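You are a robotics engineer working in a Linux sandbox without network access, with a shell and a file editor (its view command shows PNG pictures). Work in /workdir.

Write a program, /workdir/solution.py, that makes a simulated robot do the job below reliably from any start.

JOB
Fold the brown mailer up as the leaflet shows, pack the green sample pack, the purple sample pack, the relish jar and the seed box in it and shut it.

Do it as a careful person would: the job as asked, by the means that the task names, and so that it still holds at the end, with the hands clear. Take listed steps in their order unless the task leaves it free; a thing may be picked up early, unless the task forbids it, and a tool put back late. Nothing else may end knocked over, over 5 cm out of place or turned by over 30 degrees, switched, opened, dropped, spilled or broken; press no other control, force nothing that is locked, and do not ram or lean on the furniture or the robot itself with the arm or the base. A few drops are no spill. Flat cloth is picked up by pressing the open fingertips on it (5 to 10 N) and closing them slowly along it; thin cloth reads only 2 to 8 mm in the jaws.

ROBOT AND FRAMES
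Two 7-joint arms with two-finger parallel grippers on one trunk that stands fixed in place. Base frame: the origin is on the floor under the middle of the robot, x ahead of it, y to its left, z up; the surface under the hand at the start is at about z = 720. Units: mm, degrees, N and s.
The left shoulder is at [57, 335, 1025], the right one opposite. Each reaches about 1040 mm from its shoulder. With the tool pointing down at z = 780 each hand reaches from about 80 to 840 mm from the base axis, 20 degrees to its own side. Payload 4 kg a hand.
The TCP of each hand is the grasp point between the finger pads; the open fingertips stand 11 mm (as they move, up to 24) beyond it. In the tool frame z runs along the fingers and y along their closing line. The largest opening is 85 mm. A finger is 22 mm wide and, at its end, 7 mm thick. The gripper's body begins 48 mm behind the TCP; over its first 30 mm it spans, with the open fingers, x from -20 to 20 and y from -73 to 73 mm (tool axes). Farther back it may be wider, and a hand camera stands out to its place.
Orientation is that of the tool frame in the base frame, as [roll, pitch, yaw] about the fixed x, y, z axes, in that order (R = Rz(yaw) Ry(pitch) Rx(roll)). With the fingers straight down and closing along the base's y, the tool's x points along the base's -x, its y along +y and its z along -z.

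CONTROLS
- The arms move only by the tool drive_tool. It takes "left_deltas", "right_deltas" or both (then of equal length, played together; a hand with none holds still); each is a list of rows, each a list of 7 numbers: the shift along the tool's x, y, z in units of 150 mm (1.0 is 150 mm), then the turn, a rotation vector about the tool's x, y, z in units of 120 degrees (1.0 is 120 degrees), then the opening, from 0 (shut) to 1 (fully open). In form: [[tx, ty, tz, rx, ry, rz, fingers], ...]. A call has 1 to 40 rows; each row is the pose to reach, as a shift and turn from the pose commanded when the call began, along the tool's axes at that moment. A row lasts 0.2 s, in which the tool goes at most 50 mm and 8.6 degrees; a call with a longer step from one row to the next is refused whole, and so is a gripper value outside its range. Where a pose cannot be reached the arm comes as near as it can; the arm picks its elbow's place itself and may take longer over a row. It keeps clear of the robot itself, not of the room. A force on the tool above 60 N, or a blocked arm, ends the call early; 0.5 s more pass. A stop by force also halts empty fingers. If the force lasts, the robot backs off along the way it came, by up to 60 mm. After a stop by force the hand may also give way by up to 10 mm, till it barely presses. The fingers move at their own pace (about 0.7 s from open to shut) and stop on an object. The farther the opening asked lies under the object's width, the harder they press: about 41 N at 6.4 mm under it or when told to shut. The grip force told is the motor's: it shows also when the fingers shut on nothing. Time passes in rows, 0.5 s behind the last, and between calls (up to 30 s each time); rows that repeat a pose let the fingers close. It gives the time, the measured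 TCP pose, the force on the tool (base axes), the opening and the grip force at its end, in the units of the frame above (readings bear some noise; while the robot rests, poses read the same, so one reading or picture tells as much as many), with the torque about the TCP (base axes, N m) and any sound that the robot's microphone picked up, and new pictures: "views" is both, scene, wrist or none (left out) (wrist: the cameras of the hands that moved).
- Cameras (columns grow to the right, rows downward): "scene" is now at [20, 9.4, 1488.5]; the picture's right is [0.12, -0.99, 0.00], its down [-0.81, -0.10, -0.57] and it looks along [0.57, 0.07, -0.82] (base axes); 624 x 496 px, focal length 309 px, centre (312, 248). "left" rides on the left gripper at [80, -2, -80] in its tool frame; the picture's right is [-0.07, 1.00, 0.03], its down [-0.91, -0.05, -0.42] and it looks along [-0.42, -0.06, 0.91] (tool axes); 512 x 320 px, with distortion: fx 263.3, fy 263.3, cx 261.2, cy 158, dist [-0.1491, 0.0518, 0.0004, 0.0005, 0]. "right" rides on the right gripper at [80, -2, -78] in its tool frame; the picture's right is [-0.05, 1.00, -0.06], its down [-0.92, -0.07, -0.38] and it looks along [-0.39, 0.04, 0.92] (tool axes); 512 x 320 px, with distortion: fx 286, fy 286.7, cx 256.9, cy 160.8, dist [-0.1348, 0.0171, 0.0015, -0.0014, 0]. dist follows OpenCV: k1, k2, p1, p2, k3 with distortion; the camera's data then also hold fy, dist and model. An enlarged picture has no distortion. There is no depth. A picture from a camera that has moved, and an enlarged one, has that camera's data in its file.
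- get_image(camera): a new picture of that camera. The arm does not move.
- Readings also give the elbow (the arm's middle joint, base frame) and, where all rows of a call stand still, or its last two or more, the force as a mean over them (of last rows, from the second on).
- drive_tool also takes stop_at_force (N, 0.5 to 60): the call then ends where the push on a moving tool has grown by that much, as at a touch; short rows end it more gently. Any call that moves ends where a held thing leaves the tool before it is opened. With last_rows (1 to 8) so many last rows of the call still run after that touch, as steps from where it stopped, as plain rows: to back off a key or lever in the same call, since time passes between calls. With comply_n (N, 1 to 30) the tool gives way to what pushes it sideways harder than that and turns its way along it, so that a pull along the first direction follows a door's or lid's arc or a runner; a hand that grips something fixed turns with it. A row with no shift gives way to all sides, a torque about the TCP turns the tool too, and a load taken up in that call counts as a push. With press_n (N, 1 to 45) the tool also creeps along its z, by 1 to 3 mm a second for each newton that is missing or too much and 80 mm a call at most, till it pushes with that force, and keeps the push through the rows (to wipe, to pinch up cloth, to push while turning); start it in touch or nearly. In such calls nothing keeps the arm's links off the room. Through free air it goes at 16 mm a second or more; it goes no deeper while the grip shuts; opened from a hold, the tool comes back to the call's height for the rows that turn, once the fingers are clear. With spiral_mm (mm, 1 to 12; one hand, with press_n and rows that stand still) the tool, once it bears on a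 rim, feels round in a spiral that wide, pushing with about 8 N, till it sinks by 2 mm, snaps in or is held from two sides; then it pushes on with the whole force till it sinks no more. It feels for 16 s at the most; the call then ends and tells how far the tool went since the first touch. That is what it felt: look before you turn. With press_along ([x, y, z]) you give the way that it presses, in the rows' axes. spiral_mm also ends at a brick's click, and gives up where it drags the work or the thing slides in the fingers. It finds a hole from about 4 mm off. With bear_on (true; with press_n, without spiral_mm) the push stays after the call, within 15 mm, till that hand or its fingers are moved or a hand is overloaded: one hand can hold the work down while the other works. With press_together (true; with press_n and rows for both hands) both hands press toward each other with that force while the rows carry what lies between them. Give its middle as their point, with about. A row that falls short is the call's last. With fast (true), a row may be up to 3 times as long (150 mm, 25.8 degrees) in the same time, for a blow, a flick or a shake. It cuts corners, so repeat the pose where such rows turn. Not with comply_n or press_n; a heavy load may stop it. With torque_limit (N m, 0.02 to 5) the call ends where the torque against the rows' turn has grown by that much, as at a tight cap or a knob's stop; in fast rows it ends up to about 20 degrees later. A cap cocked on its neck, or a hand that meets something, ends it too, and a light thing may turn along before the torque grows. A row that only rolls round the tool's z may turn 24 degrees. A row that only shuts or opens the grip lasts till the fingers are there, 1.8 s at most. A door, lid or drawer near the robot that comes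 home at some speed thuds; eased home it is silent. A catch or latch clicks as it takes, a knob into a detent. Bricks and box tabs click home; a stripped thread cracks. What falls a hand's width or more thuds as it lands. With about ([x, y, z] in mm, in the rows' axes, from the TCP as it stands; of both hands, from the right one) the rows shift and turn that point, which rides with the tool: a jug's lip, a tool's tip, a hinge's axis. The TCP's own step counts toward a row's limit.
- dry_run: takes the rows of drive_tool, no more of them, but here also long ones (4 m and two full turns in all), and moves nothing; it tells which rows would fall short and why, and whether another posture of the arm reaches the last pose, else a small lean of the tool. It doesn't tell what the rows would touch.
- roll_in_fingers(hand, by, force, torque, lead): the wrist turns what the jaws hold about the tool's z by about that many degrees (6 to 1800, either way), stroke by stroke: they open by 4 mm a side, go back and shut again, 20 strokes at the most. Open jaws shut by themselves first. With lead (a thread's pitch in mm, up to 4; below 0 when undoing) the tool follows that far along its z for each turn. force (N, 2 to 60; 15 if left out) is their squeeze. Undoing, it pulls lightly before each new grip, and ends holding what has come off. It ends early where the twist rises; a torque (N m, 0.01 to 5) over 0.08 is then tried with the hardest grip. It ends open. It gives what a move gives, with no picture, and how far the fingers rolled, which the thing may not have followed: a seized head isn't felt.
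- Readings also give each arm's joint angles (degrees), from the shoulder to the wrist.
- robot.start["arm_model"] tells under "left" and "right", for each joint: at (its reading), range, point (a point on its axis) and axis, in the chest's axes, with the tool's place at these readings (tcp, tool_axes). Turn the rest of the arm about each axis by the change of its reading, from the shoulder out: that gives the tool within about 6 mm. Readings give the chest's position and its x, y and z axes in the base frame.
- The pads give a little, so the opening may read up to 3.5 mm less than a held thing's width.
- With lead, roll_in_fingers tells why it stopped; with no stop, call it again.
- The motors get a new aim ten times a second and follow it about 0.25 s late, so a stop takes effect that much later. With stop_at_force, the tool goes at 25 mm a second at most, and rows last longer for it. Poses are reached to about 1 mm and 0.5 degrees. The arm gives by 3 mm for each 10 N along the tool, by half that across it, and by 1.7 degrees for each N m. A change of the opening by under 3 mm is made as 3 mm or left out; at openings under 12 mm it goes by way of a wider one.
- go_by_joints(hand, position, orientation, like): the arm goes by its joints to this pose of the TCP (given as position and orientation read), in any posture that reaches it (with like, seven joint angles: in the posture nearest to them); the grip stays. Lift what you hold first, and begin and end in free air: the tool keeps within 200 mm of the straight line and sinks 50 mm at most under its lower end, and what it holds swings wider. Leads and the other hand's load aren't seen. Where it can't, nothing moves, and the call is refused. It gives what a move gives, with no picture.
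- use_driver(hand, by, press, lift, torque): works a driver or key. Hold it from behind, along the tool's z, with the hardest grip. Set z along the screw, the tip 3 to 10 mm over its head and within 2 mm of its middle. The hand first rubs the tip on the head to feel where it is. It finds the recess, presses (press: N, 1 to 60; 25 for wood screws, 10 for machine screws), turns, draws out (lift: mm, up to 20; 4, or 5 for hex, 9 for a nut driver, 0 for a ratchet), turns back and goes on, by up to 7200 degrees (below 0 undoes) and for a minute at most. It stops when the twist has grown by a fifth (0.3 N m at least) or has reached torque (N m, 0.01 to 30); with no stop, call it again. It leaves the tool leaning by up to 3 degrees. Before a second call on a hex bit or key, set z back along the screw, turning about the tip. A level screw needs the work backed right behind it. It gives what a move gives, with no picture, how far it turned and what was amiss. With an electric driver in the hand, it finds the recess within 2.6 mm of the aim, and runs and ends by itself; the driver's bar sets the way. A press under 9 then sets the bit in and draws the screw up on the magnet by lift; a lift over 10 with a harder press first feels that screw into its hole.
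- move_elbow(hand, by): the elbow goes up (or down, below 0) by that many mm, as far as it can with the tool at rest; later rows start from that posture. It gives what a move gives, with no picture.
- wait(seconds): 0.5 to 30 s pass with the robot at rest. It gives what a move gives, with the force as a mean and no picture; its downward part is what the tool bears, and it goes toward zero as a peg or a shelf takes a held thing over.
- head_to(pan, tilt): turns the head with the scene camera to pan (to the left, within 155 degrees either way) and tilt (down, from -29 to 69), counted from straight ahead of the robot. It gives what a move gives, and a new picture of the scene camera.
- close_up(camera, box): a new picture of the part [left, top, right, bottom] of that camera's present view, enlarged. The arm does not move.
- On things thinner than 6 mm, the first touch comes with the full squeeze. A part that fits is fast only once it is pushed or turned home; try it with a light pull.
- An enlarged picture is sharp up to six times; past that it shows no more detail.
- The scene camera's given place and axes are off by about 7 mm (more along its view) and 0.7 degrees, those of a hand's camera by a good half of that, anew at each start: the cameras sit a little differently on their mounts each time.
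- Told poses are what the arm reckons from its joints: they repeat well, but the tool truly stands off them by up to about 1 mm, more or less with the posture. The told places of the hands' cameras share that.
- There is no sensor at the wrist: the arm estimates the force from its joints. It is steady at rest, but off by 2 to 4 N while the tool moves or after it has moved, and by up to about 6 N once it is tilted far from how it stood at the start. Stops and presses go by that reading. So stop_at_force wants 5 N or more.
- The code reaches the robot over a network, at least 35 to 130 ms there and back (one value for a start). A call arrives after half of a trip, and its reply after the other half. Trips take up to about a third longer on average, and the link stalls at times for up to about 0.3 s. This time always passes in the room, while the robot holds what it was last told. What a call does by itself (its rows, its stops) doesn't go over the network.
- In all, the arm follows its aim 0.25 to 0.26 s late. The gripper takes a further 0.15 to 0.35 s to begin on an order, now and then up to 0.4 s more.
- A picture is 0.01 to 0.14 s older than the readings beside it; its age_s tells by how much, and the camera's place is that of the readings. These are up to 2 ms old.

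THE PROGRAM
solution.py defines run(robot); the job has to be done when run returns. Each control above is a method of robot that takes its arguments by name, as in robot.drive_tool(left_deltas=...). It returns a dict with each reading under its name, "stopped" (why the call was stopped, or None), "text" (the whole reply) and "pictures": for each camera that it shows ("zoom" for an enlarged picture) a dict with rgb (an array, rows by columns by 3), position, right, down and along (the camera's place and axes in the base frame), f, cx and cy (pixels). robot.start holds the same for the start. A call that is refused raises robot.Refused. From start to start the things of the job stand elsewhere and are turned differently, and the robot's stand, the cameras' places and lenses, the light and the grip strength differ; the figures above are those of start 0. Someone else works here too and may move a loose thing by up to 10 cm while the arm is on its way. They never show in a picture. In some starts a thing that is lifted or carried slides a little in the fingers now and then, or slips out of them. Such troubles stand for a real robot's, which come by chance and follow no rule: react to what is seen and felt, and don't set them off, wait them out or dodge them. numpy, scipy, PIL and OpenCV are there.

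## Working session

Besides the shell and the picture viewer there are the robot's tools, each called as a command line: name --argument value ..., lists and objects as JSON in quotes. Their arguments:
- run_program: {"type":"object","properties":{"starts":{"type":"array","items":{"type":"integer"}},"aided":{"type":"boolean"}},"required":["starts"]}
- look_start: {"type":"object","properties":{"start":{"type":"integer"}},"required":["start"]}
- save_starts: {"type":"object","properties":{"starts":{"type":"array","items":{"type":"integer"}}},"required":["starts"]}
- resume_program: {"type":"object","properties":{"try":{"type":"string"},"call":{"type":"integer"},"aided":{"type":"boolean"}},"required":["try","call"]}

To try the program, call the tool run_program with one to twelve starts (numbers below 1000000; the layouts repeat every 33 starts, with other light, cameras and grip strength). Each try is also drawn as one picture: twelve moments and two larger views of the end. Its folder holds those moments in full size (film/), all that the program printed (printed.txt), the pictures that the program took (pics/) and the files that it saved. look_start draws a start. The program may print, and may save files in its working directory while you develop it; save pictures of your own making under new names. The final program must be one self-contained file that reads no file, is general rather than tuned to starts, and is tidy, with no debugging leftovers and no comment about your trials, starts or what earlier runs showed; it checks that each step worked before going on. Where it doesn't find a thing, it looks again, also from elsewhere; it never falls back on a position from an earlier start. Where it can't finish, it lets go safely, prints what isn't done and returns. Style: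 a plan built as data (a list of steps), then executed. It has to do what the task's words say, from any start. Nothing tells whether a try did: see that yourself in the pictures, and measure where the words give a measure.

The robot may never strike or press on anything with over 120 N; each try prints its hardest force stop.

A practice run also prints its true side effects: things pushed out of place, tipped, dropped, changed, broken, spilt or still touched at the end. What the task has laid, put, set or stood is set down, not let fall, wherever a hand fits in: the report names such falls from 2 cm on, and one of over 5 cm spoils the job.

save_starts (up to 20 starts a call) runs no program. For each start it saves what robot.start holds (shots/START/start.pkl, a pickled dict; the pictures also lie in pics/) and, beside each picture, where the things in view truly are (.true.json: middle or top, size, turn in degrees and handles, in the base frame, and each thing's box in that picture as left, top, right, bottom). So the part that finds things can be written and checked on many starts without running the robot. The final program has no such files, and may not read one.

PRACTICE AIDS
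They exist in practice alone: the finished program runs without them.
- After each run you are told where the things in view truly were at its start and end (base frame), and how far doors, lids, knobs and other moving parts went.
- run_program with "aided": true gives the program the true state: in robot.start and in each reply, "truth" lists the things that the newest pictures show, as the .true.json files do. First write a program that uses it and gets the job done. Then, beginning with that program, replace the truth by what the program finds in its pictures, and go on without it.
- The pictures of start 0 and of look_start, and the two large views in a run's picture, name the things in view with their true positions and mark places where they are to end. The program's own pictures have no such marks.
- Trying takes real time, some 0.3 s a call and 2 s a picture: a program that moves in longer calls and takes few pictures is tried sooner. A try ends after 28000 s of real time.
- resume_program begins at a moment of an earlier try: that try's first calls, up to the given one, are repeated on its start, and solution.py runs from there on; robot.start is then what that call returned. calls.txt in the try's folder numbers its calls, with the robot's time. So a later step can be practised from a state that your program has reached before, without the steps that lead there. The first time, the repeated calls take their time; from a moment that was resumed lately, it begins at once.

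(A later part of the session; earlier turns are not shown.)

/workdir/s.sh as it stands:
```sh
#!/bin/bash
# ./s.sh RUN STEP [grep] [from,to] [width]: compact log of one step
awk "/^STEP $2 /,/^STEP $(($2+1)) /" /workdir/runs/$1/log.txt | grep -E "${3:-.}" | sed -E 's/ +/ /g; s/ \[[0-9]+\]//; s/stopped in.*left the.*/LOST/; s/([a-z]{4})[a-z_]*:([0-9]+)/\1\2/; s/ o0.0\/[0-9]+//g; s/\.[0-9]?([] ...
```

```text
truly, parts that move: brown mailer left lid wing turns from 90 (shut) to 0 (open) degrees: 0 at the start, -0.7 to 167.7 on the way, 98.7 at the end; brown mailer tuck flap turns from 90 (shut) to 0 (open) degrees: -0 at the start, -0 to 104.5 on the way, 88.1 at the end; brown mailer right front ear turns from 90 (shut) to 0 (open) degrees: -0 at the start, -60.9 to 172 on the way, 89.5 at the end; brown mailer lid turns from 90 (shut) to 0 (open) degrees: -0 at the start, -4.1 to 91.4 on the way, 91.4 at the end; brown mailer front wall turns from 90 (shut) to 0 (open) degrees: 0 at the start, 0 to 155.5 on the way, 89.3 at the end; brown mailer left back ear turns from 90 (shut) to 0 (open) degrees: 0 at the start, -39.1 to 154.4 on the way, 89.5 at the end; brown mailer right outer wall turns from 90 (shut) to 0 (open) degrees: -0 at the start, -0.1 to 90.8 on the way, 89.5 at the end; brown mailer right wall top turns from 90 (shut) to 0 (open) degrees: 0 at the start, 0 to 98.7 on the way, 92.9 at the end
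Trying to pack the seed box: stopped in row 18 (left hand): the held thing left the tool; the commanded pose is now the measured one
The mailer is folded, packed and shut.

start 30: the program ran to its end; ended at 803 s after 371 calls; force stops 0; side effects: none; picture: runs/052_start30/film.png
truly, at the start (base frame, mm): brown mailer middle [547.0, -107.0, 727.0], turned 60.0 degrees; sample pack middle [596.0, 361.0, 743.0], turned 8.0 degrees; brown mailer inside top [544.0, -105.0, 729.0], turned 60.0 degrees; sample pack middle [587.0, 185.0, 743.0], turned 92.0 degrees; relish jar middle [517.0, -415.0, 742.0], turned 67.0 degrees; seed box middle [729.0, -345.0, 735.0], turned 100.0 degrees; brown mailer right lid wing middle [453.0, 71.0, 727.0], turned to 0.0 degrees (shut 90.0, open 0.0); brown mailer right back ear middle [534.0, 39.0, 727.0], turned to 0.0 degrees (shut 90.0, open 0.0); brown mailer right inner wall middle [642.0, 59.0, 727.0], turned to 0.0 degrees (shut 90.0, open 0.0); brown mailer right wall top middle [626.0, 32.0, 727.0], turned to 0.0 degrees (shut 90.0, open 0.0); brown mailer right outer wall middle [610.0, 4.0, 727.0], turned to -0.0 degrees (shut 90.0, open 0.0); brown mailer lid middle [400.0, -23.0, 727.0], turned to -0.0 degrees (shut 90.0, open 0.0); brown mailer left inner wall middle [452.0, -273.0, 727.0], turned to 0.0 degrees (shut 90.0, open 0.0); brown mailer back wall middle [473.0, -65.0, 727.0], turned to -0.0 degrees (shut 90.0, open 0.0); brown mailer left front ear middle [561.0, -253.0, 727.0], turned to -0.0 degrees (shut 90.0, open 0.0); brown mailer left wall top middle [468.0, -246.0, 727.0], turned to 0.0 degrees (shut 90.0, open 0.0)
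truly, at the end (base frame, mm): brown mailer middle [490.0, -66.0, 727.0], turned -88.0 degrees; sample pack middle [506.0, -11.0, 747.0], turned -89.0 degrees; brown mailer inside top [494.0, -66.0, 729.0], turned -88.0 degrees; sample pack middle [509.0, -120.0, 747.0], turned -88.0 degrees; seed box middle [464.0, -67.0, 738.0], turned -178.0 degrees; brown mailer right wall top middle [493.0, -161.0, 785.0], turned to 92.9 degrees (shut 90.0, open 0.0); brown mailer right front ear middle [461.0, -162.0, 755.0], turned to 89.5 degrees (shut 90.0, open 0.0); brown mailer right outer wall middle [493.0, -165.0, 756.0], turned to 89.5 degrees (shut 90.0, open 0.0); brown mailer right lid wing middle [493.0, -150.0, 762.0], turned to 99.3 degrees (shut 90.0, open 0.0); brown mailer right inner wall middle [492.0, -158.0, 756.0], turned to 86.4 degrees (shut 90.0, open 0.0); brown mailer right back ear middle [524.0, -160.0, 754.0], turned to 89.5 degrees (shut 90.0, open 0.0); brown mailer lid middle [490.0, -66.0, 783.0], turned to 91.5 degrees (shut 90.0, open 0.0); keeper bar middle [429.0, 536.0, 731.0], turned -12.0 degrees; brown mailer front wall middle [433.0, -68.0, 756.0], turned to 89.4 degrees (shut 90.0, open 0.0); brown mailer tuck flap middle [436.0, -68.0, 755.0], turned to 88.1 degrees (shut 90.0, open 0.0); keeper bar middle [504.0, 547.0, 731.0], turned 5.0 degrees
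truly, parts that move: brown mailer right lid wing turns from 90 (shut) to 0 (open) degrees: 0 at the start, -0.3 to 168 on the way, 99.3 at the end; brown mailer right back ear turns from 90 (shut) to 0 (open) degrees: 0 at the start, -48.3 to 154.4 on the way, 89.5 at the end; brown mailer right inner wall turns from 90 (shut) to 0 (open) degrees: 0 at the start, 0 to 110 on the way, 86.4 at the end; brown mailer right wall top turns from 90 (shut) to 0 (open) degrees: 0 at the start, 0 to 98.5 on the way, 92.9 at the end; brown mailer right outer wall turns from 90 (shut) to 0 (open) degrees: -0 at the start, -0.1 to 90.8 on the way, 89.5 at the end; brown mailer lid turns from 90 (shut) to 0 (open) degrees: -0 at the start, -3.7 to 91.5 on the way, 91.5 at the end; brown mailer left inner wall turns from 90 (shut) to 0 (open) degrees: 0 at the start, 0 to 109.7 on the way, 86.6 at the end; brown mailer back wall turns from 90 (shut) to 0 (open) degrees: -0 at the start, -0 to 153.4 on the way, 91 at the end
The mailer is folded, packed and shut.

start 31: the program ran to its end; ended at 779 s after 377 calls; force stops 0; side effects: none; picture: runs/052_start31/film.png
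truly, at the start (base frame, mm): brown mailer middle [558.0, -67.0, 717.0], turned -14.0 degrees; sample pack middle [802.0, 19.0, 731.0], turned 82.0 degrees; brown mailer inside top [559.0, -63.0, 718.0], turned -14.0 degrees; sample pack middle [655.0, 345.0, 731.0], turned -137.0 degrees; relish jar middle [416.0, 301.0, 733.0], turned -157.0 degrees; seed box middle [813.0, -285.0, 723.0], turned -29.0 degrees; brown mailer front wall middle [537.0, -150.0, 717.0], turned to 0.0 degrees (shut 90.0, open 0.0); brown mailer left front ear middle [421.0, -120.0, 717.0], turned to -0.0 degrees (shut 90.0, open 0.0); brown mailer left lid wing middle [495.0, 124.0, 717.0], turned to 0.0 degrees (shut 90.0, open 0.0); brown mailer tuck flap middle [619.0, 175.0, 717.0], turned to -0.0 degrees (shut 90.0, open 0.0); brown mailer right front ear middle [654.0, -178.0, 717.0], turned to -0.0 degrees (shut 90.0, open 0.0); brown mailer lid middle [600.0, 97.0, 717.0], turned to -0.0 degrees (shut 90.0, open 0.0); brown mailer left back ear middle [463.0, 44.0, 717.0], turned to 0.0 degrees (shut 90.0, open 0.0); brown mailer left outer wall middle [435.0, -36.0, 717.0], turned to -0.0 degrees (shut 90.0, open 0.0); brown mailer back wall middle [579.0, 16.0, 717.0], turned to -0.0 degrees (shut 90.0, open 0.0); brown mailer left wall top middle [403.0, -28.0, 717.0], turned to 0.0 degrees (shut 90.0, open 0.0)
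truly, at the end (base frame, mm): brown mailer middle [512.0, -73.0, 717.0], turned -95.0 degrees; sample pack middle [533.0, -23.0, 734.0], turned 82.0 degrees; brown mailer inside top [516.0, -74.0, 718.0], turned -95.0 degrees; sample pack middle [524.0, -128.0, 734.0], turned 89.0 degrees; relish jar middle [540.0, -76.0, 736.0], turned 109.0 degrees; seed box middle [487.0, -69.0, 726.0], turned -5.0 degrees; spray bottle middle [409.0, 498.0, 850.0], turned 124.0 degrees; brown mailer right wall top middle [504.0, -168.0, 774.0], turned to 92.9 degrees (shut 90.0, open 0.0); brown mailer right front ear middle [472.0, -165.0, 745.0], turned to 89.5 degrees (shut 90.0, open 0.0); brown mailer right outer wall middle [504.0, -171.0, 746.0], turned to 89.5 degrees (shut 90.0, open 0.0); brown mailer right lid wing middle [506.0, -157.0, 751.0], turned to 99.1 degrees (shut 90.0, open 0.0); brown mailer right inner wall middle [505.0, -164.0, 746.0], turned to 86.4 degrees (shut 90.0, open 0.0); brown mailer right back ear middle [535.0, -171.0, 744.0], turned to 89.5 degrees (shut 90.0, open 0.0); brown mailer lid middle [513.0, -73.0, 772.0], turned to 91.4 degrees (shut 90.0, open 0.0); brown mailer front wall middle [455.0, -69.0, 745.0], turned to 89.3 degrees (shut 90.0, open 0.0); brown mailer tuck flap middle [458.0, -69.0, 744.0], turned to 88.2 degrees (shut 90.0, open 0.0)
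truly, parts that move: brown mailer front wall turns from 90 (shut) to 0 (open) degrees: 0 at the start, 0 to 153.8 on the way, 89.3 at the end; brown mailer left front ear turns from 90 (shut) to 0 (open) degrees: -0 at the start, -55.2 to 172 on the way, 89.5 at the end; brown mailer left lid wing turns from 90 (shut) to 0 (open) degrees: 0 at the start, -0.1 to 164.6 on the way, 96.9 at the end; brown mailer tuck flap turns from 90 (shut) to 0 (open) degrees: -0 at the start, -0 to 106.1 on the way, 88.2 at the end; brown mailer right front ear turns from 90 (shut) to 0 (open) degrees: -0 at the start, -55.2 to 170.2 on the way, 89.5 at the end; brown mailer lid turns from 90 (shut) to 0 (open) degrees: -0 at the start, -4.4 to 91.4 on the way, 91.4 at the end; brown mailer left back ear turns from 90 (shut) to 0 (open) degrees: 0 at the start, -34.6 to 151.6 on the way, 89.5 at the end; brown mailer left outer wall turns from 90 (shut) to 0 (open) degrees: -0 at the start, -0.1 to 90.7 on the way, 89.5 at the end
The mailer is folded, packed and shut.

start 32: the program ran to its end; ended at 919 s after 461 calls; force stops 0; side effects: none; picture: runs/052_start32/film.png
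truly, at the start (base frame, mm): brown mailer middle [576.0, 36.0, 719.0], turned -114.0 degrees; sample pack middle [786.0, 191.0, 735.0], turned -151.0 degrees; brown mailer inside top [580.0, 34.0, 720.0], turned -114.0 degrees; sample pack middle [657.0, 339.0, 735.0], turned -171.0 degrees; relish jar middle [845.0, -177.0, 734.0], turned -132.0 degrees; seed box middle [751.0, -444.0, 726.0], turned 109.0 degrees; brown mailer left front ear middle [548.0, 179.0, 719.0], turned to -0.0 degrees (shut 90.0, open 0.0); brown mailer front wall middle [498.0, 70.0, 719.0], turned to 0.0 degrees (shut 90.0, open 0.0); brown mailer left outer wall middle [628.0, 152.0, 719.0], turned to -0.0 degrees (shut 90.0, open 0.0); brown mailer right inner wall middle [499.0, -140.0, 719.0], turned to 0.0 degrees (shut 90.0, open 0.0); brown mailer left wall top middle [641.0, 182.0, 719.0], turned to 0.0 degrees (shut 90.0, open 0.0); brown mailer right wall top middle [512.0, -111.0, 719.0], turned to 0.0 degrees (shut 90.0, open 0.0); brown mailer left inner wall middle [654.0, 211.0, 719.0], turned to 0.0 degrees (shut 90.0, open 0.0); brown mailer right outer wall middle [525.0, -81.0, 719.0], turned to -0.0 degrees (shut 90.0, open 0.0); brown mailer right back ear middle [605.0, -108.0, 719.0], turned to 0.0 degrees (shut 90.0, open 0.0); brown mailer right front ear middle [451.0, -40.0, 719.0], turned to -0.0 degrees (shut 90.0, open 0.0)
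truly, at the end (base frame, mm): brown mailer middle [488.0, -45.0, 719.0], turned -92.0 degrees; sample pack middle [507.0, 6.0, 738.0], turned -96.0 degrees; brown mailer inside top [492.0, -45.0, 720.0], turned -92.0 degrees; sample pack middle [504.0, -98.0, 738.0], turned 92.0 degrees; relish jar middle [512.0, -45.0, 737.0], turned -47.0 degrees; seed box middle [463.0, -43.0, 729.0], turned 179.0 degrees; brown mailer right wall top middle [486.0, -140.0, 777.0], turned to 92.9 degrees (shut 90.0, open 0.0); brown mailer right front ear middle [454.0, -139.0, 747.0], turned to 89.5 degrees (shut 90.0, open 0.0); brown mailer right outer wall middle [485.0, -143.0, 748.0], turned to 89.5 degrees (shut 90.0, open 0.0); brown mailer right lid wing middle [486.0, -128.0, 753.0], turned to 99.3 degrees (shut 90.0, open 0.0); brown mailer right inner wall middle [486.0, -136.0, 748.0], turned to 86.4 degrees (shut 90.0, open 0.0); brown mailer right back ear middle [517.0, -141.0, 746.0], turned to 89.5 degrees (shut 90.0, open 0.0); brown mailer left wall top middle [491.0, 50.0, 777.0], turned to 92.5 degrees (shut 90.0, open 0.0); brown mailer lid middle [489.0, -45.0, 774.0], turned to 91.4 degrees (shut 90.0, open 0.0); keeper bar middle [535.0, 530.0, 722.0], turned -18.0 degrees; brown mailer left front ear middle [459.0, 51.0, 747.0], turned to 89.5 degrees (shut 90.0, open 0.0)
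truly, parts that move: brown mailer left front ear turns from 90 (shut) to 0 (open) degrees: -0 at the start, -57.7 to 171.2 on the way, 89.5 at the end; brown mailer front wall turns from 90 (shut) to 0 (open) degrees: 0 at the start, 0 to 154.6 on the way, 89.3 at the end; brown mailer left outer wall turns from 90 (shut) to 0 (open) degrees: -0 at the start, -0.1 to 90.9 on the way, 89.5 at the end; brown mailer right inner wall turns from 90 (shut) to 0 (open) degrees: 0 at the start, 0 to 109.1 on the way, 86.4 at the end; brown mailer left wall top turns from 90 (shut) to 0 (open) degrees: 0 at the start, 0 to 94 on the way, 92.5 at the end; brown mailer right wall top turns from 90 (shut) to 0 (open) degrees: 0 at the start, 0 to 98.8 on the way, 92.9 at the end; brown mailer left inner wall turns from 90 (shut) to 0 (open) degrees: 0 at the start, 0 to 107.1 on the way, 86.8 at the end; brown mailer right outer wall turns from 90 (shut) to 0 (open) degrees: -0 at the start, -0.1 to 90.7 on the way, 89.5 at the end
Trying to pack the green sample pack: a finger met something on its way to the green sample pack
Trying to pack the green sample pack: a finger met something on its way to the green sample pack
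Trying to pack the relish jar: the relish jar met something on its way into the box
The mailer is folded, packed and shut.

start 0: the program ran to its end; ended at 795 s after 397 calls; force stops 0; side effects: none; picture: runs/052_start0/film.png
truly, at the start (base frame, mm): brown mailer middle [546.0, 57.0, 721.0], turned -19.0 degrees; sample pack middle [791.0, 355.0, 736.0], turned -71.0 degrees; brown mailer inside top [548.0, 61.0, 723.0], turned -19.0 degrees; sample pack middle [559.0, 458.0, 736.0], turned 175.0 degrees; relish jar middle [598.0, -286.0, 736.0], turned 99.0 degrees; seed box middle [494.0, -126.0, 728.0], turned -15.0 degrees; brown mailer left lid wing middle [500.0, 254.0, 721.0], turned to 0.0 degrees (shut 90.0, open 0.0); brown mailer tuck flap middle [629.0, 293.0, 721.0], turned to -0.0 degrees (shut 90.0, open 0.0); brown mailer lid middle [602.0, 217.0, 721.0], turned to -0.0 degrees (shut 90.0, open 0.0); brown mailer left back ear middle [461.0, 176.0, 721.0], turned to 0.0 degrees (shut 90.0, open 0.0); brown mailer back wall middle [575.0, 138.0, 721.0], turned to -0.0 degrees (shut 90.0, open 0.0); brown mailer front wall middle [518.0, -23.0, 721.0], turned to 0.0 degrees (shut 90.0, open 0.0); brown mailer right front ear middle [632.0, -62.0, 721.0], turned to -0.0 degrees (shut 90.0, open 0.0); brown mailer right lid wing middle [705.0, 183.0, 721.0], turned to 0.0 degrees (shut 90.0, open 0.0); brown mailer left outer wall middle [426.0, 99.0, 721.0], turned to -0.0 degrees (shut 90.0, open 0.0); brown mailer left front ear middle [406.0, 17.0, 721.0], turned to -0.0 degrees (shut 90.0, open 0.0)
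truly, at the end (base frame, mm): brown mailer middle [493.0, 10.0, 721.0], turned -91.0 degrees; sample pack middle [510.0, 68.0, 739.0], turned -94.0 degrees; brown mailer inside top [497.0, 10.0, 723.0], turned -91.0 degrees; sample pack middle [509.0, -49.0, 739.0], turned 92.0 degrees; brown mailer left wall top middle [494.0, 105.0, 779.0], turned to 91.8 degrees (shut 90.0, open 0.0); brown mailer right wall top middle [492.0, -85.0, 779.0], turned to 92.7 degrees (shut 90.0, open 0.0); brown mailer left front ear middle [462.0, 106.0, 749.0], turned to 89.5 degrees (shut 90.0, open 0.0); brown mailer left outer wall middle [494.0, 109.0, 751.0], turned to 89.5 degrees (shut 90.0, open 0.0); brown mailer left lid wing middle [495.0, 96.0, 756.0], turned to 93.8 degrees (shut 90.0, open 0.0); brown mailer left inner wall middle [494.0, 102.0, 751.0], turned to 87.5 degrees (shut 90.0, open 0.0); brown mailer right front ear middle [460.0, -85.0, 749.0], turned to 89.5 degrees (shut 90.0, open 0.0); brown mailer right outer wall middle [492.0, -88.0, 751.0], turned to 89.5 degrees (shut 90.0, open 0.0); brown mailer left back ear middle [525.0, 105.0, 749.0], turned to 89.5 degrees (shut 90.0, open 0.0); brown mailer right lid wing middle [493.0, -74.0, 756.0], turned to 96.6 degrees (shut 90.0, open 0.0); brown mailer right inner wall middle [492.0, -81.0, 751.0], turned to 86.6 degrees (shut 90.0, open 0.0); brown mailer right back ear middle [523.0, -85.0, 749.0], turned to 89.5 degrees (shut 90.0, open 0.0)
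truly, parts that move: brown mailer left lid wing turns from 90 (shut) to 0 (open) degrees: 0 at the start, -0.5 to 163.4 on the way, 93.8 at the end; brown mailer tuck flap turns from 90 (shut) to 0 (open) degrees: -0 at the start, -0 to 105 on the way, 88.1 at the end; brown mailer lid turns from 90 (shut) to 0 (open) degrees: -0 at the start, -4.9 to 91.5 on the way, 91.5 at the end; brown mailer left back ear turns from 90 (shut) to 0 (open) degrees: 0 at the start, -45.2 to 153 on the way, 89.5 at the end; brown mailer back wall turns from 90 (shut) to 0 (open) degrees: -0 at the start, -0 to 152.5 on the way, 91 at the end; brown mailer front wall turns from 90 (shut) to 0 (open) degrees: 0 at the start, 0 to 157.4 on the way, 89.4 at the end; brown mailer right front ear turns from 90 (shut) to 0 (open) degrees: -0 at the start, -66.9 to 172 on the way, 89.5 at the end; brown mailer right lid wing turns from 90 (shut) to 0 (open) degrees: 0 at the start, -0.3 to 163.6 on the way, 96.6 at the end
Trying to pack the relish jar: the fingers found no relish jar
The mailer is folded, packed and shut.

start 2: the program ran to its end; ended at 826 s after 390 calls; force stops 0; side effects: none; picture: runs/052_start2/film.png
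truly, at the start (base frame, mm): brown mailer middle [462.0, -13.0, 722.0], turned -110.0 degrees; sample pack middle [705.0, -333.0, 738.0], turned -49.0 degrees; brown mailer inside top [466.0, -14.0, 723.0], turned -110.0 degrees; sample pack middle [737.0, 140.0, 738.0], turned -112.0 degrees; relish jar middle [702.0, 282.0, 738.0], turned -94.0 degrees; seed box middle [558.0, -293.0, 729.0], turned 107.0 degrees; brown mailer left inner wall middle [527.0, 168.0, 722.0], turned to 0.0 degrees (shut 90.0, open 0.0); brown mailer left wall top middle [516.0, 138.0, 722.0], turned to 0.0 degrees (shut 90.0, open 0.0); brown mailer left outer wall middle [505.0, 107.0, 722.0], turned to -0.0 degrees (shut 90.0, open 0.0); brown mailer left back ear middle [582.0, 72.0, 722.0], turned to 0.0 degrees (shut 90.0, open 0.0); brown mailer left front ear middle [423.0, 128.0, 722.0], turned to -0.0 degrees (shut 90.0, open 0.0); brown mailer left lid wing middle [659.0, 32.0, 722.0], turned to 0.0 degrees (shut 90.0, open 0.0); brown mailer right back ear middle [501.0, -154.0, 722.0], turned to 0.0 degrees (shut 90.0, open 0.0); brown mailer right lid wing middle [586.0, -172.0, 722.0], turned to 0.0 degrees (shut 90.0, open 0.0); brown mailer back wall middle [543.0, -42.0, 722.0], turned to -0.0 degrees (shut 90.0, open 0.0); brown mailer front wall middle [382.0, 16.0, 722.0], turned to 0.0 degrees (shut 90.0, open 0.0)
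truly, at the end (base frame, mm): brown mailer middle [482.0, -50.0, 722.0], turned -92.0 degrees; brown mailer inside top [486.0, -50.0, 723.0], turned -92.0 degrees; sample pack middle [499.0, -106.0, 741.0], turned -90.0 degrees; relish jar middle [513.0, -52.0, 741.0], turned -155.0 degrees; brown mailer right wall top middle [479.0, -145.0, 780.0], turned to 92.9 degrees (shut 90.0, open 0.0); brown mailer right outer wall middle [478.0, -149.0, 751.0], turned to 89.5 degrees (shut 90.0, open 0.0); brown mailer right lid wing middle [479.0, -134.0, 757.0], turned to 99.5 degrees (shut 90.0, open 0.0); brown mailer right inner wall middle [479.0, -142.0, 751.0], turned to 86.4 degrees (shut 90.0, open 0.0); brown mailer right back ear middle [510.0, -146.0, 749.0], turned to 89.5 degrees (shut 90.0, open 0.0); brown mailer lid middle [482.0, -50.0, 778.0], turned to 91.3 degrees (shut 90.0, open 0.0); brown mailer left wall top middle [486.0, 45.0, 780.0], turned to 92.8 degrees (shut 90.0, open 0.0); keeper bar middle [478.0, 562.0, 725.0], turned 12.0 degrees; brown mailer front wall middle [425.0, -48.0, 751.0], turned to 89.2 degrees (shut 90.0, open 0.0); brown mailer tuck flap middle [428.0, -48.0, 750.0], turned to 88.3 degrees (shut 90.0, open 0.0); brown mailer left front ear middle [454.0, 46.0, 750.0], turned to 89.5 degrees (shut 90.0, open 0.0); brown mailer left outer wall middle [486.0, 48.0, 751.0], turned to 89.5 degrees (shut 90.0, open 0.0)
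truly, parts that move: brown mailer left inner wall turns from 90 (shut) to 0 (open) degrees: 0 at the start, 0 to 111 on the way, 86.5 at the end; brown mailer left wall top turns from 90 (shut) to 0 (open) degrees: 0 at the start, 0 to 94.8 on the way, 92.8 at the end; brown mailer left outer wall turns from 90 (shut) to 0 (open) degrees: -0 at the start, -0.1 to 91 on the way, 89.5 at the end; brown mailer left back ear turns from 90 (shut) to 0 (open) degrees: 0 at the start, -31.9 to 153.1 on the way, 89.5 at the end; brown mailer left front ear turns from 90 (shut) to 0 (open) degrees: -0 at the start, -52.2 to 172 on the way, 89.5 at the end; brown mailer left lid wing turns from 90 (shut) to 0 (open) degrees: 0 at the start, -0.7 to 166.8 on the way, 97.9 at the end; brown mailer right back ear turns from 90 (shut) to 0 (open) degrees: 0 at the start, -31.9 to 154.6 on the way, 89.5 at the end; brown mailer right lid wing turns from 90 (shut) to 0 (open) degrees: 0 at the start, -0.7 to 167.6 on the way, 99.5 at the end
The mailer is folded, packed and shut.

start 7: the program ran to its end; ended at 902 s after 451 calls; force stops 0; side effects: none; picture: runs/052_start7/film.png
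truly, at the start (base frame, mm): brown mailer middle [622.0, -114.0, 727.0], turned 70.0 degrees; sample pack middle [534.0, 316.0, 742.0], turned -105.0 degrees; brown mailer inside top [618.0, -113.0, 728.0], turned 70.0 degrees; sample pack middle [743.0, -342.0, 742.0], turned -3.0 degrees; relish jar middle [755.0, 250.0, 741.0], turned -129.0 degrees; seed box middle [865.0, -277.0, 734.0], turned 146.0 degrees; brown mailer left back ear middle [501.0, -197.0, 727.0], turned to 0.0 degrees (shut 90.0, open 0.0); brown mailer right lid wing middle [500.0, 47.0, 727.0], turned to 0.0 degrees (shut 90.0, open 0.0); brown mailer left outer wall middle [578.0, -234.0, 727.0], turned to -0.0 degrees (shut 90.0, open 0.0); brown mailer left wall top middle [566.0, -264.0, 727.0], turned to 0.0 degrees (shut 90.0, open 0.0); brown mailer right back ear middle [585.0, 27.0, 727.0], turned to 0.0 degrees (shut 90.0, open 0.0); brown mailer left inner wall middle [555.0, -294.0, 727.0], turned to 0.0 degrees (shut 90.0, open 0.0); brown mailer left lid wing middle [425.0, -156.0, 727.0], turned to 0.0 degrees (shut 90.0, open 0.0); brown mailer back wall middle [542.0, -84.0, 727.0], turned to -0.0 degrees (shut 90.0, open 0.0); brown mailer right inner wall middle [689.0, 65.0, 727.0], turned to 0.0 degrees (shut 90.0, open 0.0); brown mailer right wall top middle [678.0, 36.0, 727.0], turned to 0.0 degrees (shut 90.0, open 0.0)
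truly, at the end (base frame, mm): brown mailer middle [506.0, -40.0, 727.0], turned -92.0 degrees; sample pack middle [527.0, 11.0, 745.0], turned 85.0 degrees; brown mailer inside top [510.0, -41.0, 728.0], turned -92.0 degrees; relish jar middle [537.0, -42.0, 744.0], turned -161.0 degrees; seed box middle [478.0, -40.0, 737.0], turned -2.0 degrees; brown mailer right wall top middle [503.0, -136.0, 785.0], turned to 93.5 degrees (shut 90.0, open 0.0); brown mailer right front ear middle [471.0, -134.0, 755.0], turned to 89.5 degrees (shut 90.0, open 0.0); brown mailer right outer wall middle [503.0, -139.0, 756.0], turned to 89.5 degrees (shut 90.0, open 0.0); brown mailer right lid wing middle [504.0, -124.0, 761.0], turned to 98.5 degrees (shut 90.0, open 0.0); brown mailer right inner wall middle [503.0, -132.0, 756.0], turned to 85.8 degrees (shut 90.0, open 0.0); brown mailer right back ear middle [534.0, -136.0, 754.0], turned to 89.5 degrees (shut 90.0, open 0.0); keeper bar middle [520.0, 494.0, 730.0], turned 36.0 degrees; brown mailer left wall top middle [509.0, 55.0, 785.0], turned to 93.9 degrees (shut 90.0, open 0.0); brown mailer lid middle [506.0, -40.0, 782.0], turned to 91.5 degrees (shut 90.0, open 0.0); brown mailer left front ear middle [477.0, 56.0, 755.0], turned to 89.5 degrees (shut 90.0, open 0.0); brown mailer left outer wall middle [509.0, 58.0, 756.0], turned to 89.5 degrees (shut 90.0, open 0.0)
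truly, parts that move: brown mailer left back ear turns from 90 (shut) to 0 (open) degrees: 0 at the start, -41.8 to 154.7 on the way, 89.5 at the end; brown mailer right lid wing turns from 90 (shut) to 0 (open) degrees: 0 at the start, -0.3 to 166.6 on the way, 98.5 at the end; brown mailer left outer wall turns from 90 (shut) to 0 (open) degrees: -0 at the start, -0.1 to 91 on the way, 89.5 at the end; brown mailer left wall top turns from 90 (shut) to 0 (open) degrees: 0 at the start, 0 to 95 on the way, 93.9 at the end; brown mailer right back ear turns from 90 (shut) to 0 (open) degrees: 0 at the start, -41.8 to 154.8 on the way, 89.5 at the end; brown mailer left inner wall turns from 90 (shut) to 0 (open) degrees: 0 at the start, 0 to 105.5 on the way, 85.4 at the end; brown mailer left lid wing turns from 90 (shut) to 0 (open) degrees: 0 at the start, -0.6 to 166.2 on the way, 97.9 at the end; brown mailer back wall turns from 90 (shut) to 0 (open) degrees: -0 at the start, -0 to 151.9 on the way, 90.9 at the end
Trying to pack the green sample pack: a finger met something on its way to the green sample pack
Trying to pack the green sample pack: a finger met something on its way to the green sample pack
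The mailer is folded, packed and shut.

start 18: the program ran to its end; ended at 843 s after 410 calls; force stops 0; side effects: none; picture: runs/052_start18/film.png
truly, at the start (base frame, mm): brown mailer middle [608.0, 105.0, 721.0], turned 108.0 degrees; sample pack middle [738.0, 309.0, 736.0], turned 175.0 degrees; brown mailer inside top [604.0, 104.0, 723.0], turned 108.0 degrees; sample pack middle [512.0, 475.0, 736.0], turned 102.0 degrees; relish jar middle [663.0, -162.0, 737.0], turned -57.0 degrees; seed box middle [772.0, -319.0, 729.0], turned 77.0 degrees; brown mailer left lid wing middle [479.0, -51.0, 721.0], turned to 0.0 degrees (shut 90.0, open 0.0); brown mailer right inner wall middle [549.0, 287.0, 721.0], turned to 0.0 degrees (shut 90.0, open 0.0); brown mailer right back ear middle [491.0, 193.0, 721.0], turned to 0.0 degrees (shut 90.0, open 0.0); brown mailer right wall top middle [559.0, 257.0, 721.0], turned to 0.0 degrees (shut 90.0, open 0.0); brown mailer right outer wall middle [568.0, 226.0, 721.0], turned to -0.0 degrees (shut 90.0, open 0.0); brown mailer right lid wing middle [412.0, 155.0, 721.0], turned to 0.0 degrees (shut 90.0, open 0.0); brown mailer left back ear middle [564.0, -35.0, 721.0], turned to 0.0 degrees (shut 90.0, open 0.0); brown mailer tuck flap middle [370.0, 28.0, 721.0], turned to -0.0 degrees (shut 90.0, open 0.0); brown mailer lid middle [446.0, 53.0, 721.0], turned to -0.0 degrees (shut 90.0, open 0.0); brown mailer right front ear middle [651.0, 245.0, 721.0], turned to -0.0 degrees (shut 90.0, open 0.0)
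truly, at the end (base frame, mm): brown mailer middle [508.0, -21.0, 721.0], turned -91.0 degrees; sample pack middle [524.0, 35.0, 739.0], turned 86.0 degrees; brown mailer inside top [512.0, -21.0, 723.0], turned -91.0 degrees; sample pack middle [523.0, -75.0, 739.0], turned -87.0 degrees; relish jar middle [541.0, -20.0, 740.0], turned 29.0 degrees; seed box middle [481.0, -20.0, 732.0], turned 179.0 degrees; brown mailer right wall top middle [507.0, -116.0, 779.0], turned to 92.8 degrees (shut 90.0, open 0.0); brown mailer right front ear middle [475.0, -116.0, 749.0], turned to 89.5 degrees (shut 90.0, open 0.0); brown mailer right outer wall middle [507.0, -119.0, 750.0], turned to 89.5 degrees (shut 90.0, open 0.0); brown mailer right lid wing middle [508.0, -104.0, 756.0], turned to 99.4 degrees (shut 90.0, open 0.0); brown mailer right inner wall middle [507.0, -112.0, 750.0], turned to 86.5 degrees (shut 90.0, open 0.0); brown mailer left wall top middle [509.0, 74.0, 779.0], turned to 92.7 degrees (shut 90.0, open 0.0); brown mailer right back ear middle [538.0, -116.0, 748.0], turned to 89.5 degrees (shut 90.0, open 0.0); brown mailer left front ear middle [477.0, 75.0, 749.0], turned to 89.5 degrees (shut 90.0, open 0.0); brown mailer left outer wall middle [509.0, 78.0, 750.0], turned to 89.5 degrees (shut 90.0, open 0.0); brown mailer left inner wall middle [509.0, 71.0, 750.0], turned to 86.6 degrees (shut 90.0, open 0.0)
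truly, parts that move: brown mailer left lid wing turns from 90 (shut) to 0 (open) degrees: 0 at the start, -0.2 to 166.5 on the way, 97.6 at the end; brown mailer right inner wall turns from 90 (shut) to 0 (open) degrees: 0 at the start, 0 to 110.5 on the way, 86.5 at the end; brown mailer right back ear turns from 90 (shut) to 0 (open) degrees: 0 at the start, -45.1 to 156.1 on the way, 89.5 at the end; brown mailer right wall top turns from 90 (shut) to 0 (open) degrees: 0 at the start, 0 to 98.8 on the way, 92.8 at the end; brown mailer right outer wall turns from 90 (shut) to 0 (open) degrees: -0 at the start, -0.1 to 91.1 on the way, 89.5 at the end; brown mailer right lid wing turns from 90 (shut) to 0 (open) degrees: 0 at the start, -0.2 to 168.4 on the way, 99.4 at the end; brown mailer left back ear turns from 90 (shut) to 0 (open) degrees: 0 at the start, -45.1 to 156.2 on the way, 89.5 at the end; brown mailer tuck flap turns from 90 (shut) to 0 (open) degrees: -0 at the start, -0 to 104.7 on the way, 88.1 at the end
The mailer is folded, packed and shut.

start 20: the program ran to its end; ended at 881 s after 425 calls; force stops 0; side effects: none; picture: runs/052_start20/film.png
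truly, at the start (base frame, mm): brown mailer middle [607.0, -96.0, 713.0], turned 139.0 degrees; sample pack middle [815.0, -278.0, 728.0], turned 85.0 degrees; brown mailer inside top [604.0, -99.0, 715.0], turned 139.0 degrees; sample pack middle [985.0, 118.0, 728.0], turned 90.0 degrees; relish jar middle [539.0, 169.0, 730.0], turned -149.0 degrees; seed box middle [719.0, -300.0, 721.0], turned -150.0 degrees; brown mailer left lid wing middle [578.0, -296.0, 713.0], turned to 0.0 degrees (shut 90.0, open 0.0); brown mailer tuck flap middle [444.0, -285.0, 713.0], turned to -0.0 degrees (shut 90.0, open 0.0); brown mailer lid middle [496.0, -224.0, 713.0], turned to -0.0 degrees (shut 90.0, open 0.0); brown mailer left back ear middle [643.0, -238.0, 713.0], turned to 0.0 degrees (shut 90.0, open 0.0); brown mailer right front ear middle [571.0, 46.0, 713.0], turned to -0.0 degrees (shut 90.0, open 0.0); brown mailer right inner wall middle [462.0, 29.0, 713.0], turned to 0.0 degrees (shut 90.0, open 0.0); brown mailer back wall middle [551.0, -161.0, 713.0], turned to -0.0 degrees (shut 90.0, open 0.0); brown mailer right wall top middle [486.0, 8.0, 713.0], turned to 0.0 degrees (shut 90.0, open 0.0); brown mailer right outer wall middle [510.0, -13.0, 713.0], turned to -0.0 degrees (shut 90.0, open 0.0); brown mailer left outer wall middle [703.0, -179.0, 713.0], turned to -0.0 degrees (shut 90.0, open 0.0)
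truly, at the end (base frame, mm): brown mailer middle [510.0, -17.0, 713.0], turned -90.0 degrees; sample pack middle [529.0, 36.0, 731.0], turned 86.0 degrees; brown mailer inside top [514.0, -17.0, 715.0], turned -90.0 degrees; sample pack middle [528.0, -74.0, 731.0], turned 93.0 degrees; relish jar middle [540.0, -19.0, 733.0], turned 32.0 degrees; seed box middle [482.0, -18.0, 724.0], turned -1.0 degrees; brown mailer right wall top middle [509.0, -112.0, 771.0], turned to 92.8 degrees (shut 90.0, open 0.0); brown mailer right front ear middle [477.0, -112.0, 741.0], turned to 89.5 degrees (shut 90.0, open 0.0); brown mailer left wall top middle [511.0, 78.0, 771.0], turned to 93.4 degrees (shut 90.0, open 0.0); brown mailer right outer wall middle [509.0, -116.0, 743.0], turned to 89.5 degrees (shut 90.0, open 0.0); brown mailer right lid wing middle [510.0, -101.0, 748.0], turned to 97.9 degrees (shut 90.0, open 0.0); brown mailer right inner wall middle [509.0, -108.0, 742.0], turned to 86.5 degrees (shut 90.0, open 0.0); brown mailer right back ear middle [540.0, -112.0, 741.0], turned to 89.5 degrees (shut 90.0, open 0.0); brown mailer left front ear middle [479.0, 78.0, 741.0], turned to 89.5 degrees (shut 90.0, open 0.0); brown mailer left outer wall middle [511.0, 81.0, 743.0], turned to 89.5 degrees (shut 90.0, open 0.0); brown mailer left inner wall middle [511.0, 74.0, 742.0], turned to 85.9 degrees (shut 90.0, open 0.0)
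truly, parts that move: brown mailer left lid wing turns from 90 (shut) to 0 (open) degrees: 0 at the start, -0.7 to 166.2 on the way, 97.6 at the end; brown mailer tuck flap turns from 90 (shut) to 0 (open) degrees: -0 at the start, -0 to 104.1 on the way, 88.1 at the end; brown mailer lid turns from 90 (shut) to 0 (open) degrees: -0 at the start, -4.7 to 91.4 on the way, 91.4 at the end; brown mailer left back ear turns from 90 (shut) to 0 (open) degrees: 0 at the start, -39.2 to 155.1 on the way, 89.5 at the end; brown mailer right front ear turns from 90 (shut) to 0 (open) degrees: -0 at the start, -60.4 to 172 on the way, 89.5 at the end; brown mailer right inner wall turns from 90 (shut) to 0 (open) degrees: 0 at the start, 0 to 108.2 on the way, 86.5 at the end; brown mailer back wall turns from 90 (shut) to 0 (open) degrees: -0 at the start, -0 to 151.3 on the way, 91 at the end; brown mailer right wall top turns from 90 (shut) to 0 (open) degrees: 0 at the start, 0 to 98.4 on the way, 92.8 at the end
Trying to pack the seed box: the fingers found no seed box
The mailer is folded, packed and shut.

start 14: the program ran to its end; ended at 797 s after 390 calls; force stops 0; side effects: none; picture: runs/052_start14/film.png
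truly, at the start (base frame, mm): brown mailer middle [488.0, 245.0, 713.0], turned -178.0 degrees; sample pack middle [777.0, 160.0, 727.0], turned -12.0 degrees; brown mailer inside top [489.0, 241.0, 714.0], turned -178.0 degrees; sample pack middle [776.0, -231.0, 727.0], turned 0.0 degrees; relish jar middle [567.0, 423.0, 727.0], turned 28.0 degrees; seed box middle [664.0, -338.0, 719.0], turned 75.0 degrees; brown mailer front wall middle [485.0, 330.0, 713.0], turned to 0.0 degrees (shut 90.0, open 0.0); brown mailer right front ear middle [366.0, 325.0, 713.0], turned to -0.0 degrees (shut 90.0, open 0.0); brown mailer right outer wall middle [361.0, 240.0, 713.0], turned to -0.0 degrees (shut 90.0, open 0.0); brown mailer tuck flap middle [498.0, -5.0, 713.0], turned to -0.0 degrees (shut 90.0, open 0.0); brown mailer right wall top middle [329.0, 239.0, 713.0], turned to -0.0 degrees (shut 90.0, open 0.0); brown mailer back wall middle [492.0, 159.0, 713.0], turned to -0.0 degrees (shut 90.0, open 0.0); brown mailer left front ear middle [605.0, 334.0, 713.0], turned to -0.0 degrees (shut 90.0, open 0.0); brown mailer right inner wall middle [297.0, 238.0, 713.0], turned to -0.0 degrees (shut 90.0, open 0.0); brown mailer right back ear middle [372.0, 157.0, 713.0], turned to 0.0 degrees (shut 90.0, open 0.0); brown mailer left outer wall middle [616.0, 250.0, 713.0], turned to -0.0 degrees (shut 90.0, open 0.0)
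truly, at the end (base frame, mm): brown mailer middle [508.0, -23.0, 713.0], turned -90.0 degrees; sample pack middle [526.0, 33.0, 730.0], turned -94.0 degrees; brown mailer inside top [512.0, -23.0, 714.0], turned -90.0 degrees; sample pack middle [526.0, -79.0, 730.0], turned 93.0 degrees; relish jar middle [539.0, -23.0, 730.0], turned 179.0 degrees; seed box middle [479.0, -22.0, 722.0], turned -180.0 degrees; brown mailer right wall top middle [508.0, -118.0, 770.0], turned to 92.8 degrees (shut 90.0, open 0.0); brown mailer right front ear middle [476.0, -118.0, 741.0], turned to 89.5 degrees (shut 90.0, open 0.0); brown mailer right outer wall middle [508.0, -121.0, 742.0], turned to 89.5 degrees (shut 90.0, open 0.0); brown mailer right lid wing middle [509.0, -107.0, 747.0], turned to 96.9 degrees (shut 90.0, open 0.0); brown mailer right inner wall middle [508.0, -114.0, 742.0], turned to 86.5 degrees (shut 90.0, open 0.0); brown mailer left wall top middle [508.0, 72.0, 770.0], turned to 92.7 degrees (shut 90.0, open 0.0); brown mailer right back ear middle [539.0, -118.0, 740.0], turned to 89.5 degrees (shut 90.0, open 0.0); brown mailer left front ear middle [476.0, 72.0, 741.0], turned to 89.5 degrees (shut 90.0, open 0.0); brown mailer left outer wall middle [508.0, 76.0, 742.0], turned to 89.5 degrees (shut 90.0, open 0.0); brown mailer left inner wall middle [508.0, 69.0, 742.0], turned to 86.6 degrees (shut 90.0, open 0.0)
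truly, parts that move: brown mailer front wall turns from 90 (shut) to 0 (open) degrees: 0 at the start, 0 to 155.9 on the way, 89.4 at the end; brown mailer right front ear turns from 90 (shut) to 0 (open) degrees: -0 at the start, -62.1 to 171.5 on the way, 89.5 at the end; brown mailer right outer wall turns from 90 (shut) to 0 (open) degrees: -0 at the start, -0.1 to 90.8 on the way, 89.5 at the end; brown mailer tuck flap turns from 90 (shut) to 0 (open) degrees: -0 at the start, -0 to 104.9 on the way, 88 at the end; brown mailer right wall top turns from 90 (shut) to 0 (open) degrees: -0 at the start, -0 to 98.6 on the way, 92.8 at the end; brown mailer back wall turns from 90 (shut) to 0 (open) degrees: -0 at the start, -0 to 152.6 on the way, 90.9 at the end; brown mailer left front ear turns from 90 (shut) to 0 (open) degrees: -0 at the start, -62.1 to 172 on the way, 89.5 at the end; brown mailer right inner wall turns from 90 (shut) to 0 (open) degrees: -0 at the start, -0 to 110.7 on the way, 86.5 at the end
The mailer is folded, packed and shut.
```

```bash
cd /workdir && ./s.sh 052_start32 18 | head -120
```

```text
STEP 18 #264 pack the green sample pack
 #265 look738 pic33 
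 SEE gree s [824 228] y120 w35 m0.79 err[-0 -1] y-0 w-0.7
 PICK gree left 90 18 0 True
 #266 pick1353 l[-271 312 95] F[0 -1 1] o85.1/0 
 #267 pick1354 pic34 
 SEE gree l [827 231] y120 w36 m0.79 err[2 1] y-0 w0.1
 #268 pick1360 l[-282 328 53] F[1 -1 2] o53.1/0 
 #269 pick1361 l[-288 339 15] F[0 1 2] o53.1/0 
 #270 clos1340 l[-288 340 13 ] F[1 0 2] o34.6/7 sam[825,231,735]y-60t0
 #271 set_down1404 l[-29 -16 94] F[1 0 0] o34.6/7 sam[469,-30,817]y-89t0
 #272 set_down1408 l[-30 17 15] F[0 0 3] o34.6/8 sam[503,-29,738]y-89t0
 #273 set_down1414 l[-30 16 16] F[1 0 2] o40.0/0 
 #274 set_down1419 l[-58 17 25] F[1 -1 1] o40.3/0 M=488,-43,719y-90t0 sam[503,-3,738]y-90t0
 #275 set_down1420 l[-59 -30 168 ] F[1 1 1] o40.0/0 
 #276 go_home260 lJ[-62,28,-95,92,28,89,76] 
 #278 loca715 pic35 
 LOC [0 1 0] edge1.00
 #279 look738 pic36 
 SEE gree s [504 -1] y90 w35 m0.74 err[1 1] y-0 w-0.9
 #280 look738 pic37 
 SEE gree s [504 -1] y90 w35 m0.72 err[1 1] y-0 w-1.0
 PICK gree left 90 18 0 True
 #281 pick1353 l[-38 -11 98] F[1 -1 1] o84.8/0 
 #282 pick1354 pic38 
 SEE gree l [504 -1] y90 w35 m0.82 err[1 1] y-0 w-0.6
 #283 pick1360 l[-39 2 54] F[1 0 1] o42.9/0 
 #284 pick1361 l[-38 15 19] F[2 -1 7] o42.9/0 
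 #285 clos1340 l[-40 15 16] F[1 0 2] o34.6/7 M=488,-42,719y-90t0 sam[503,-2,738]y-90t0
 #286 set_down1404 l[-40 15 23] F[0 0 0] o34.6/7 sam[503,-1,746]y-90t0
 #287 set_down1408 l[-29 16 16] F[1 1 4] o34.6/7 sam[504,-12,738]y-90t0
 #288 set_down1414 l[-29 16 15] F[0 -1 2] o40.3/0 
 #289 set_down1419 l[-58 16 25 ] F[2 -1 1] o40.3/0 M=488,-25,719y-90t0 sam[504,14,738]y-91t0
 #290 set_down1420 l[-58 -29 168] F[0 2 0] o40.0/0 sam[504,15,738]y-91t0
 #291 go_home260 lJ[-62,22,-86,92,21,86,84] 
 #293 loca715 pic39 
 LOC [0 1 0 ] edge0.99
 #294 look738 pic40 
 SEE gree s [505 15] y89 w35 m0.73 err[1 0] y0 w-0.9
 #295 fron900 r[42 -61 29] F[-1 0 2] o25.9/0 
 #296 fron901 r[42 -56 29] F[1 1 1] o2.9/21 M=489,-25,719y-90t0 sam[505,15,738]y-91t0
 #297 fron904 r[42 -56 29] F[1 0 1] o2.9/21 M=488,-25,719y-90t0
 #298 slid915 r[42 -57 29] F[-1 0 1] o2.9/21 M=485,-61,719y-90t0 lid=0 sam[501,-21,738]y-91t0
 #299 fron906 r[42 -56 29] F[-1 0 2] o2.9/22 
 #300 fron907 r[42 -56 30 ] F[-1 0 1] o25.9/0 
 #301 fron908 r[42 -106 130] F[0 0 1] o25.9/0 
 #302 go_home260 rJ[-62,23,-89,92,23,87,82] 
 #304 loca715 pic41 
 LOC [0 1 0 ] edge1.00
 #305 look738 pic42 
 SEE gree s [502 -20] y89 w35 m0.71 err[1 0] y0 w-1.0
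 PICK gree left 90 18 0 True
 #306 pick1353 l[-39 -10 98] F[2 0 1] o84.8/0 
 #307 pick1354 pic43 
 SEE gree l [503 -21 ] y89 w35 m0.82 err[2 0 ] y0 w-0.4
 #308 pick1360 l[-38 5 54] F[2 0 1] o42.9/0 
 #309 pick1361 l[-37 17 18 ] F[2 0 6] o42.9/0 
 #310 clos1340 l[-39 17 15] F[1 1 2] o34.6/7 M=485,-60,719y-90t0
 #311 set_down1404 l[-38 17 24] F[1 1 1] o34.6/7 sam[501,-21,747]y-91t0
 #312 set_down1408 l[-29 17 15] F[1 1 2] o34.6/7 sam[500,-30,738]y-90t0
```

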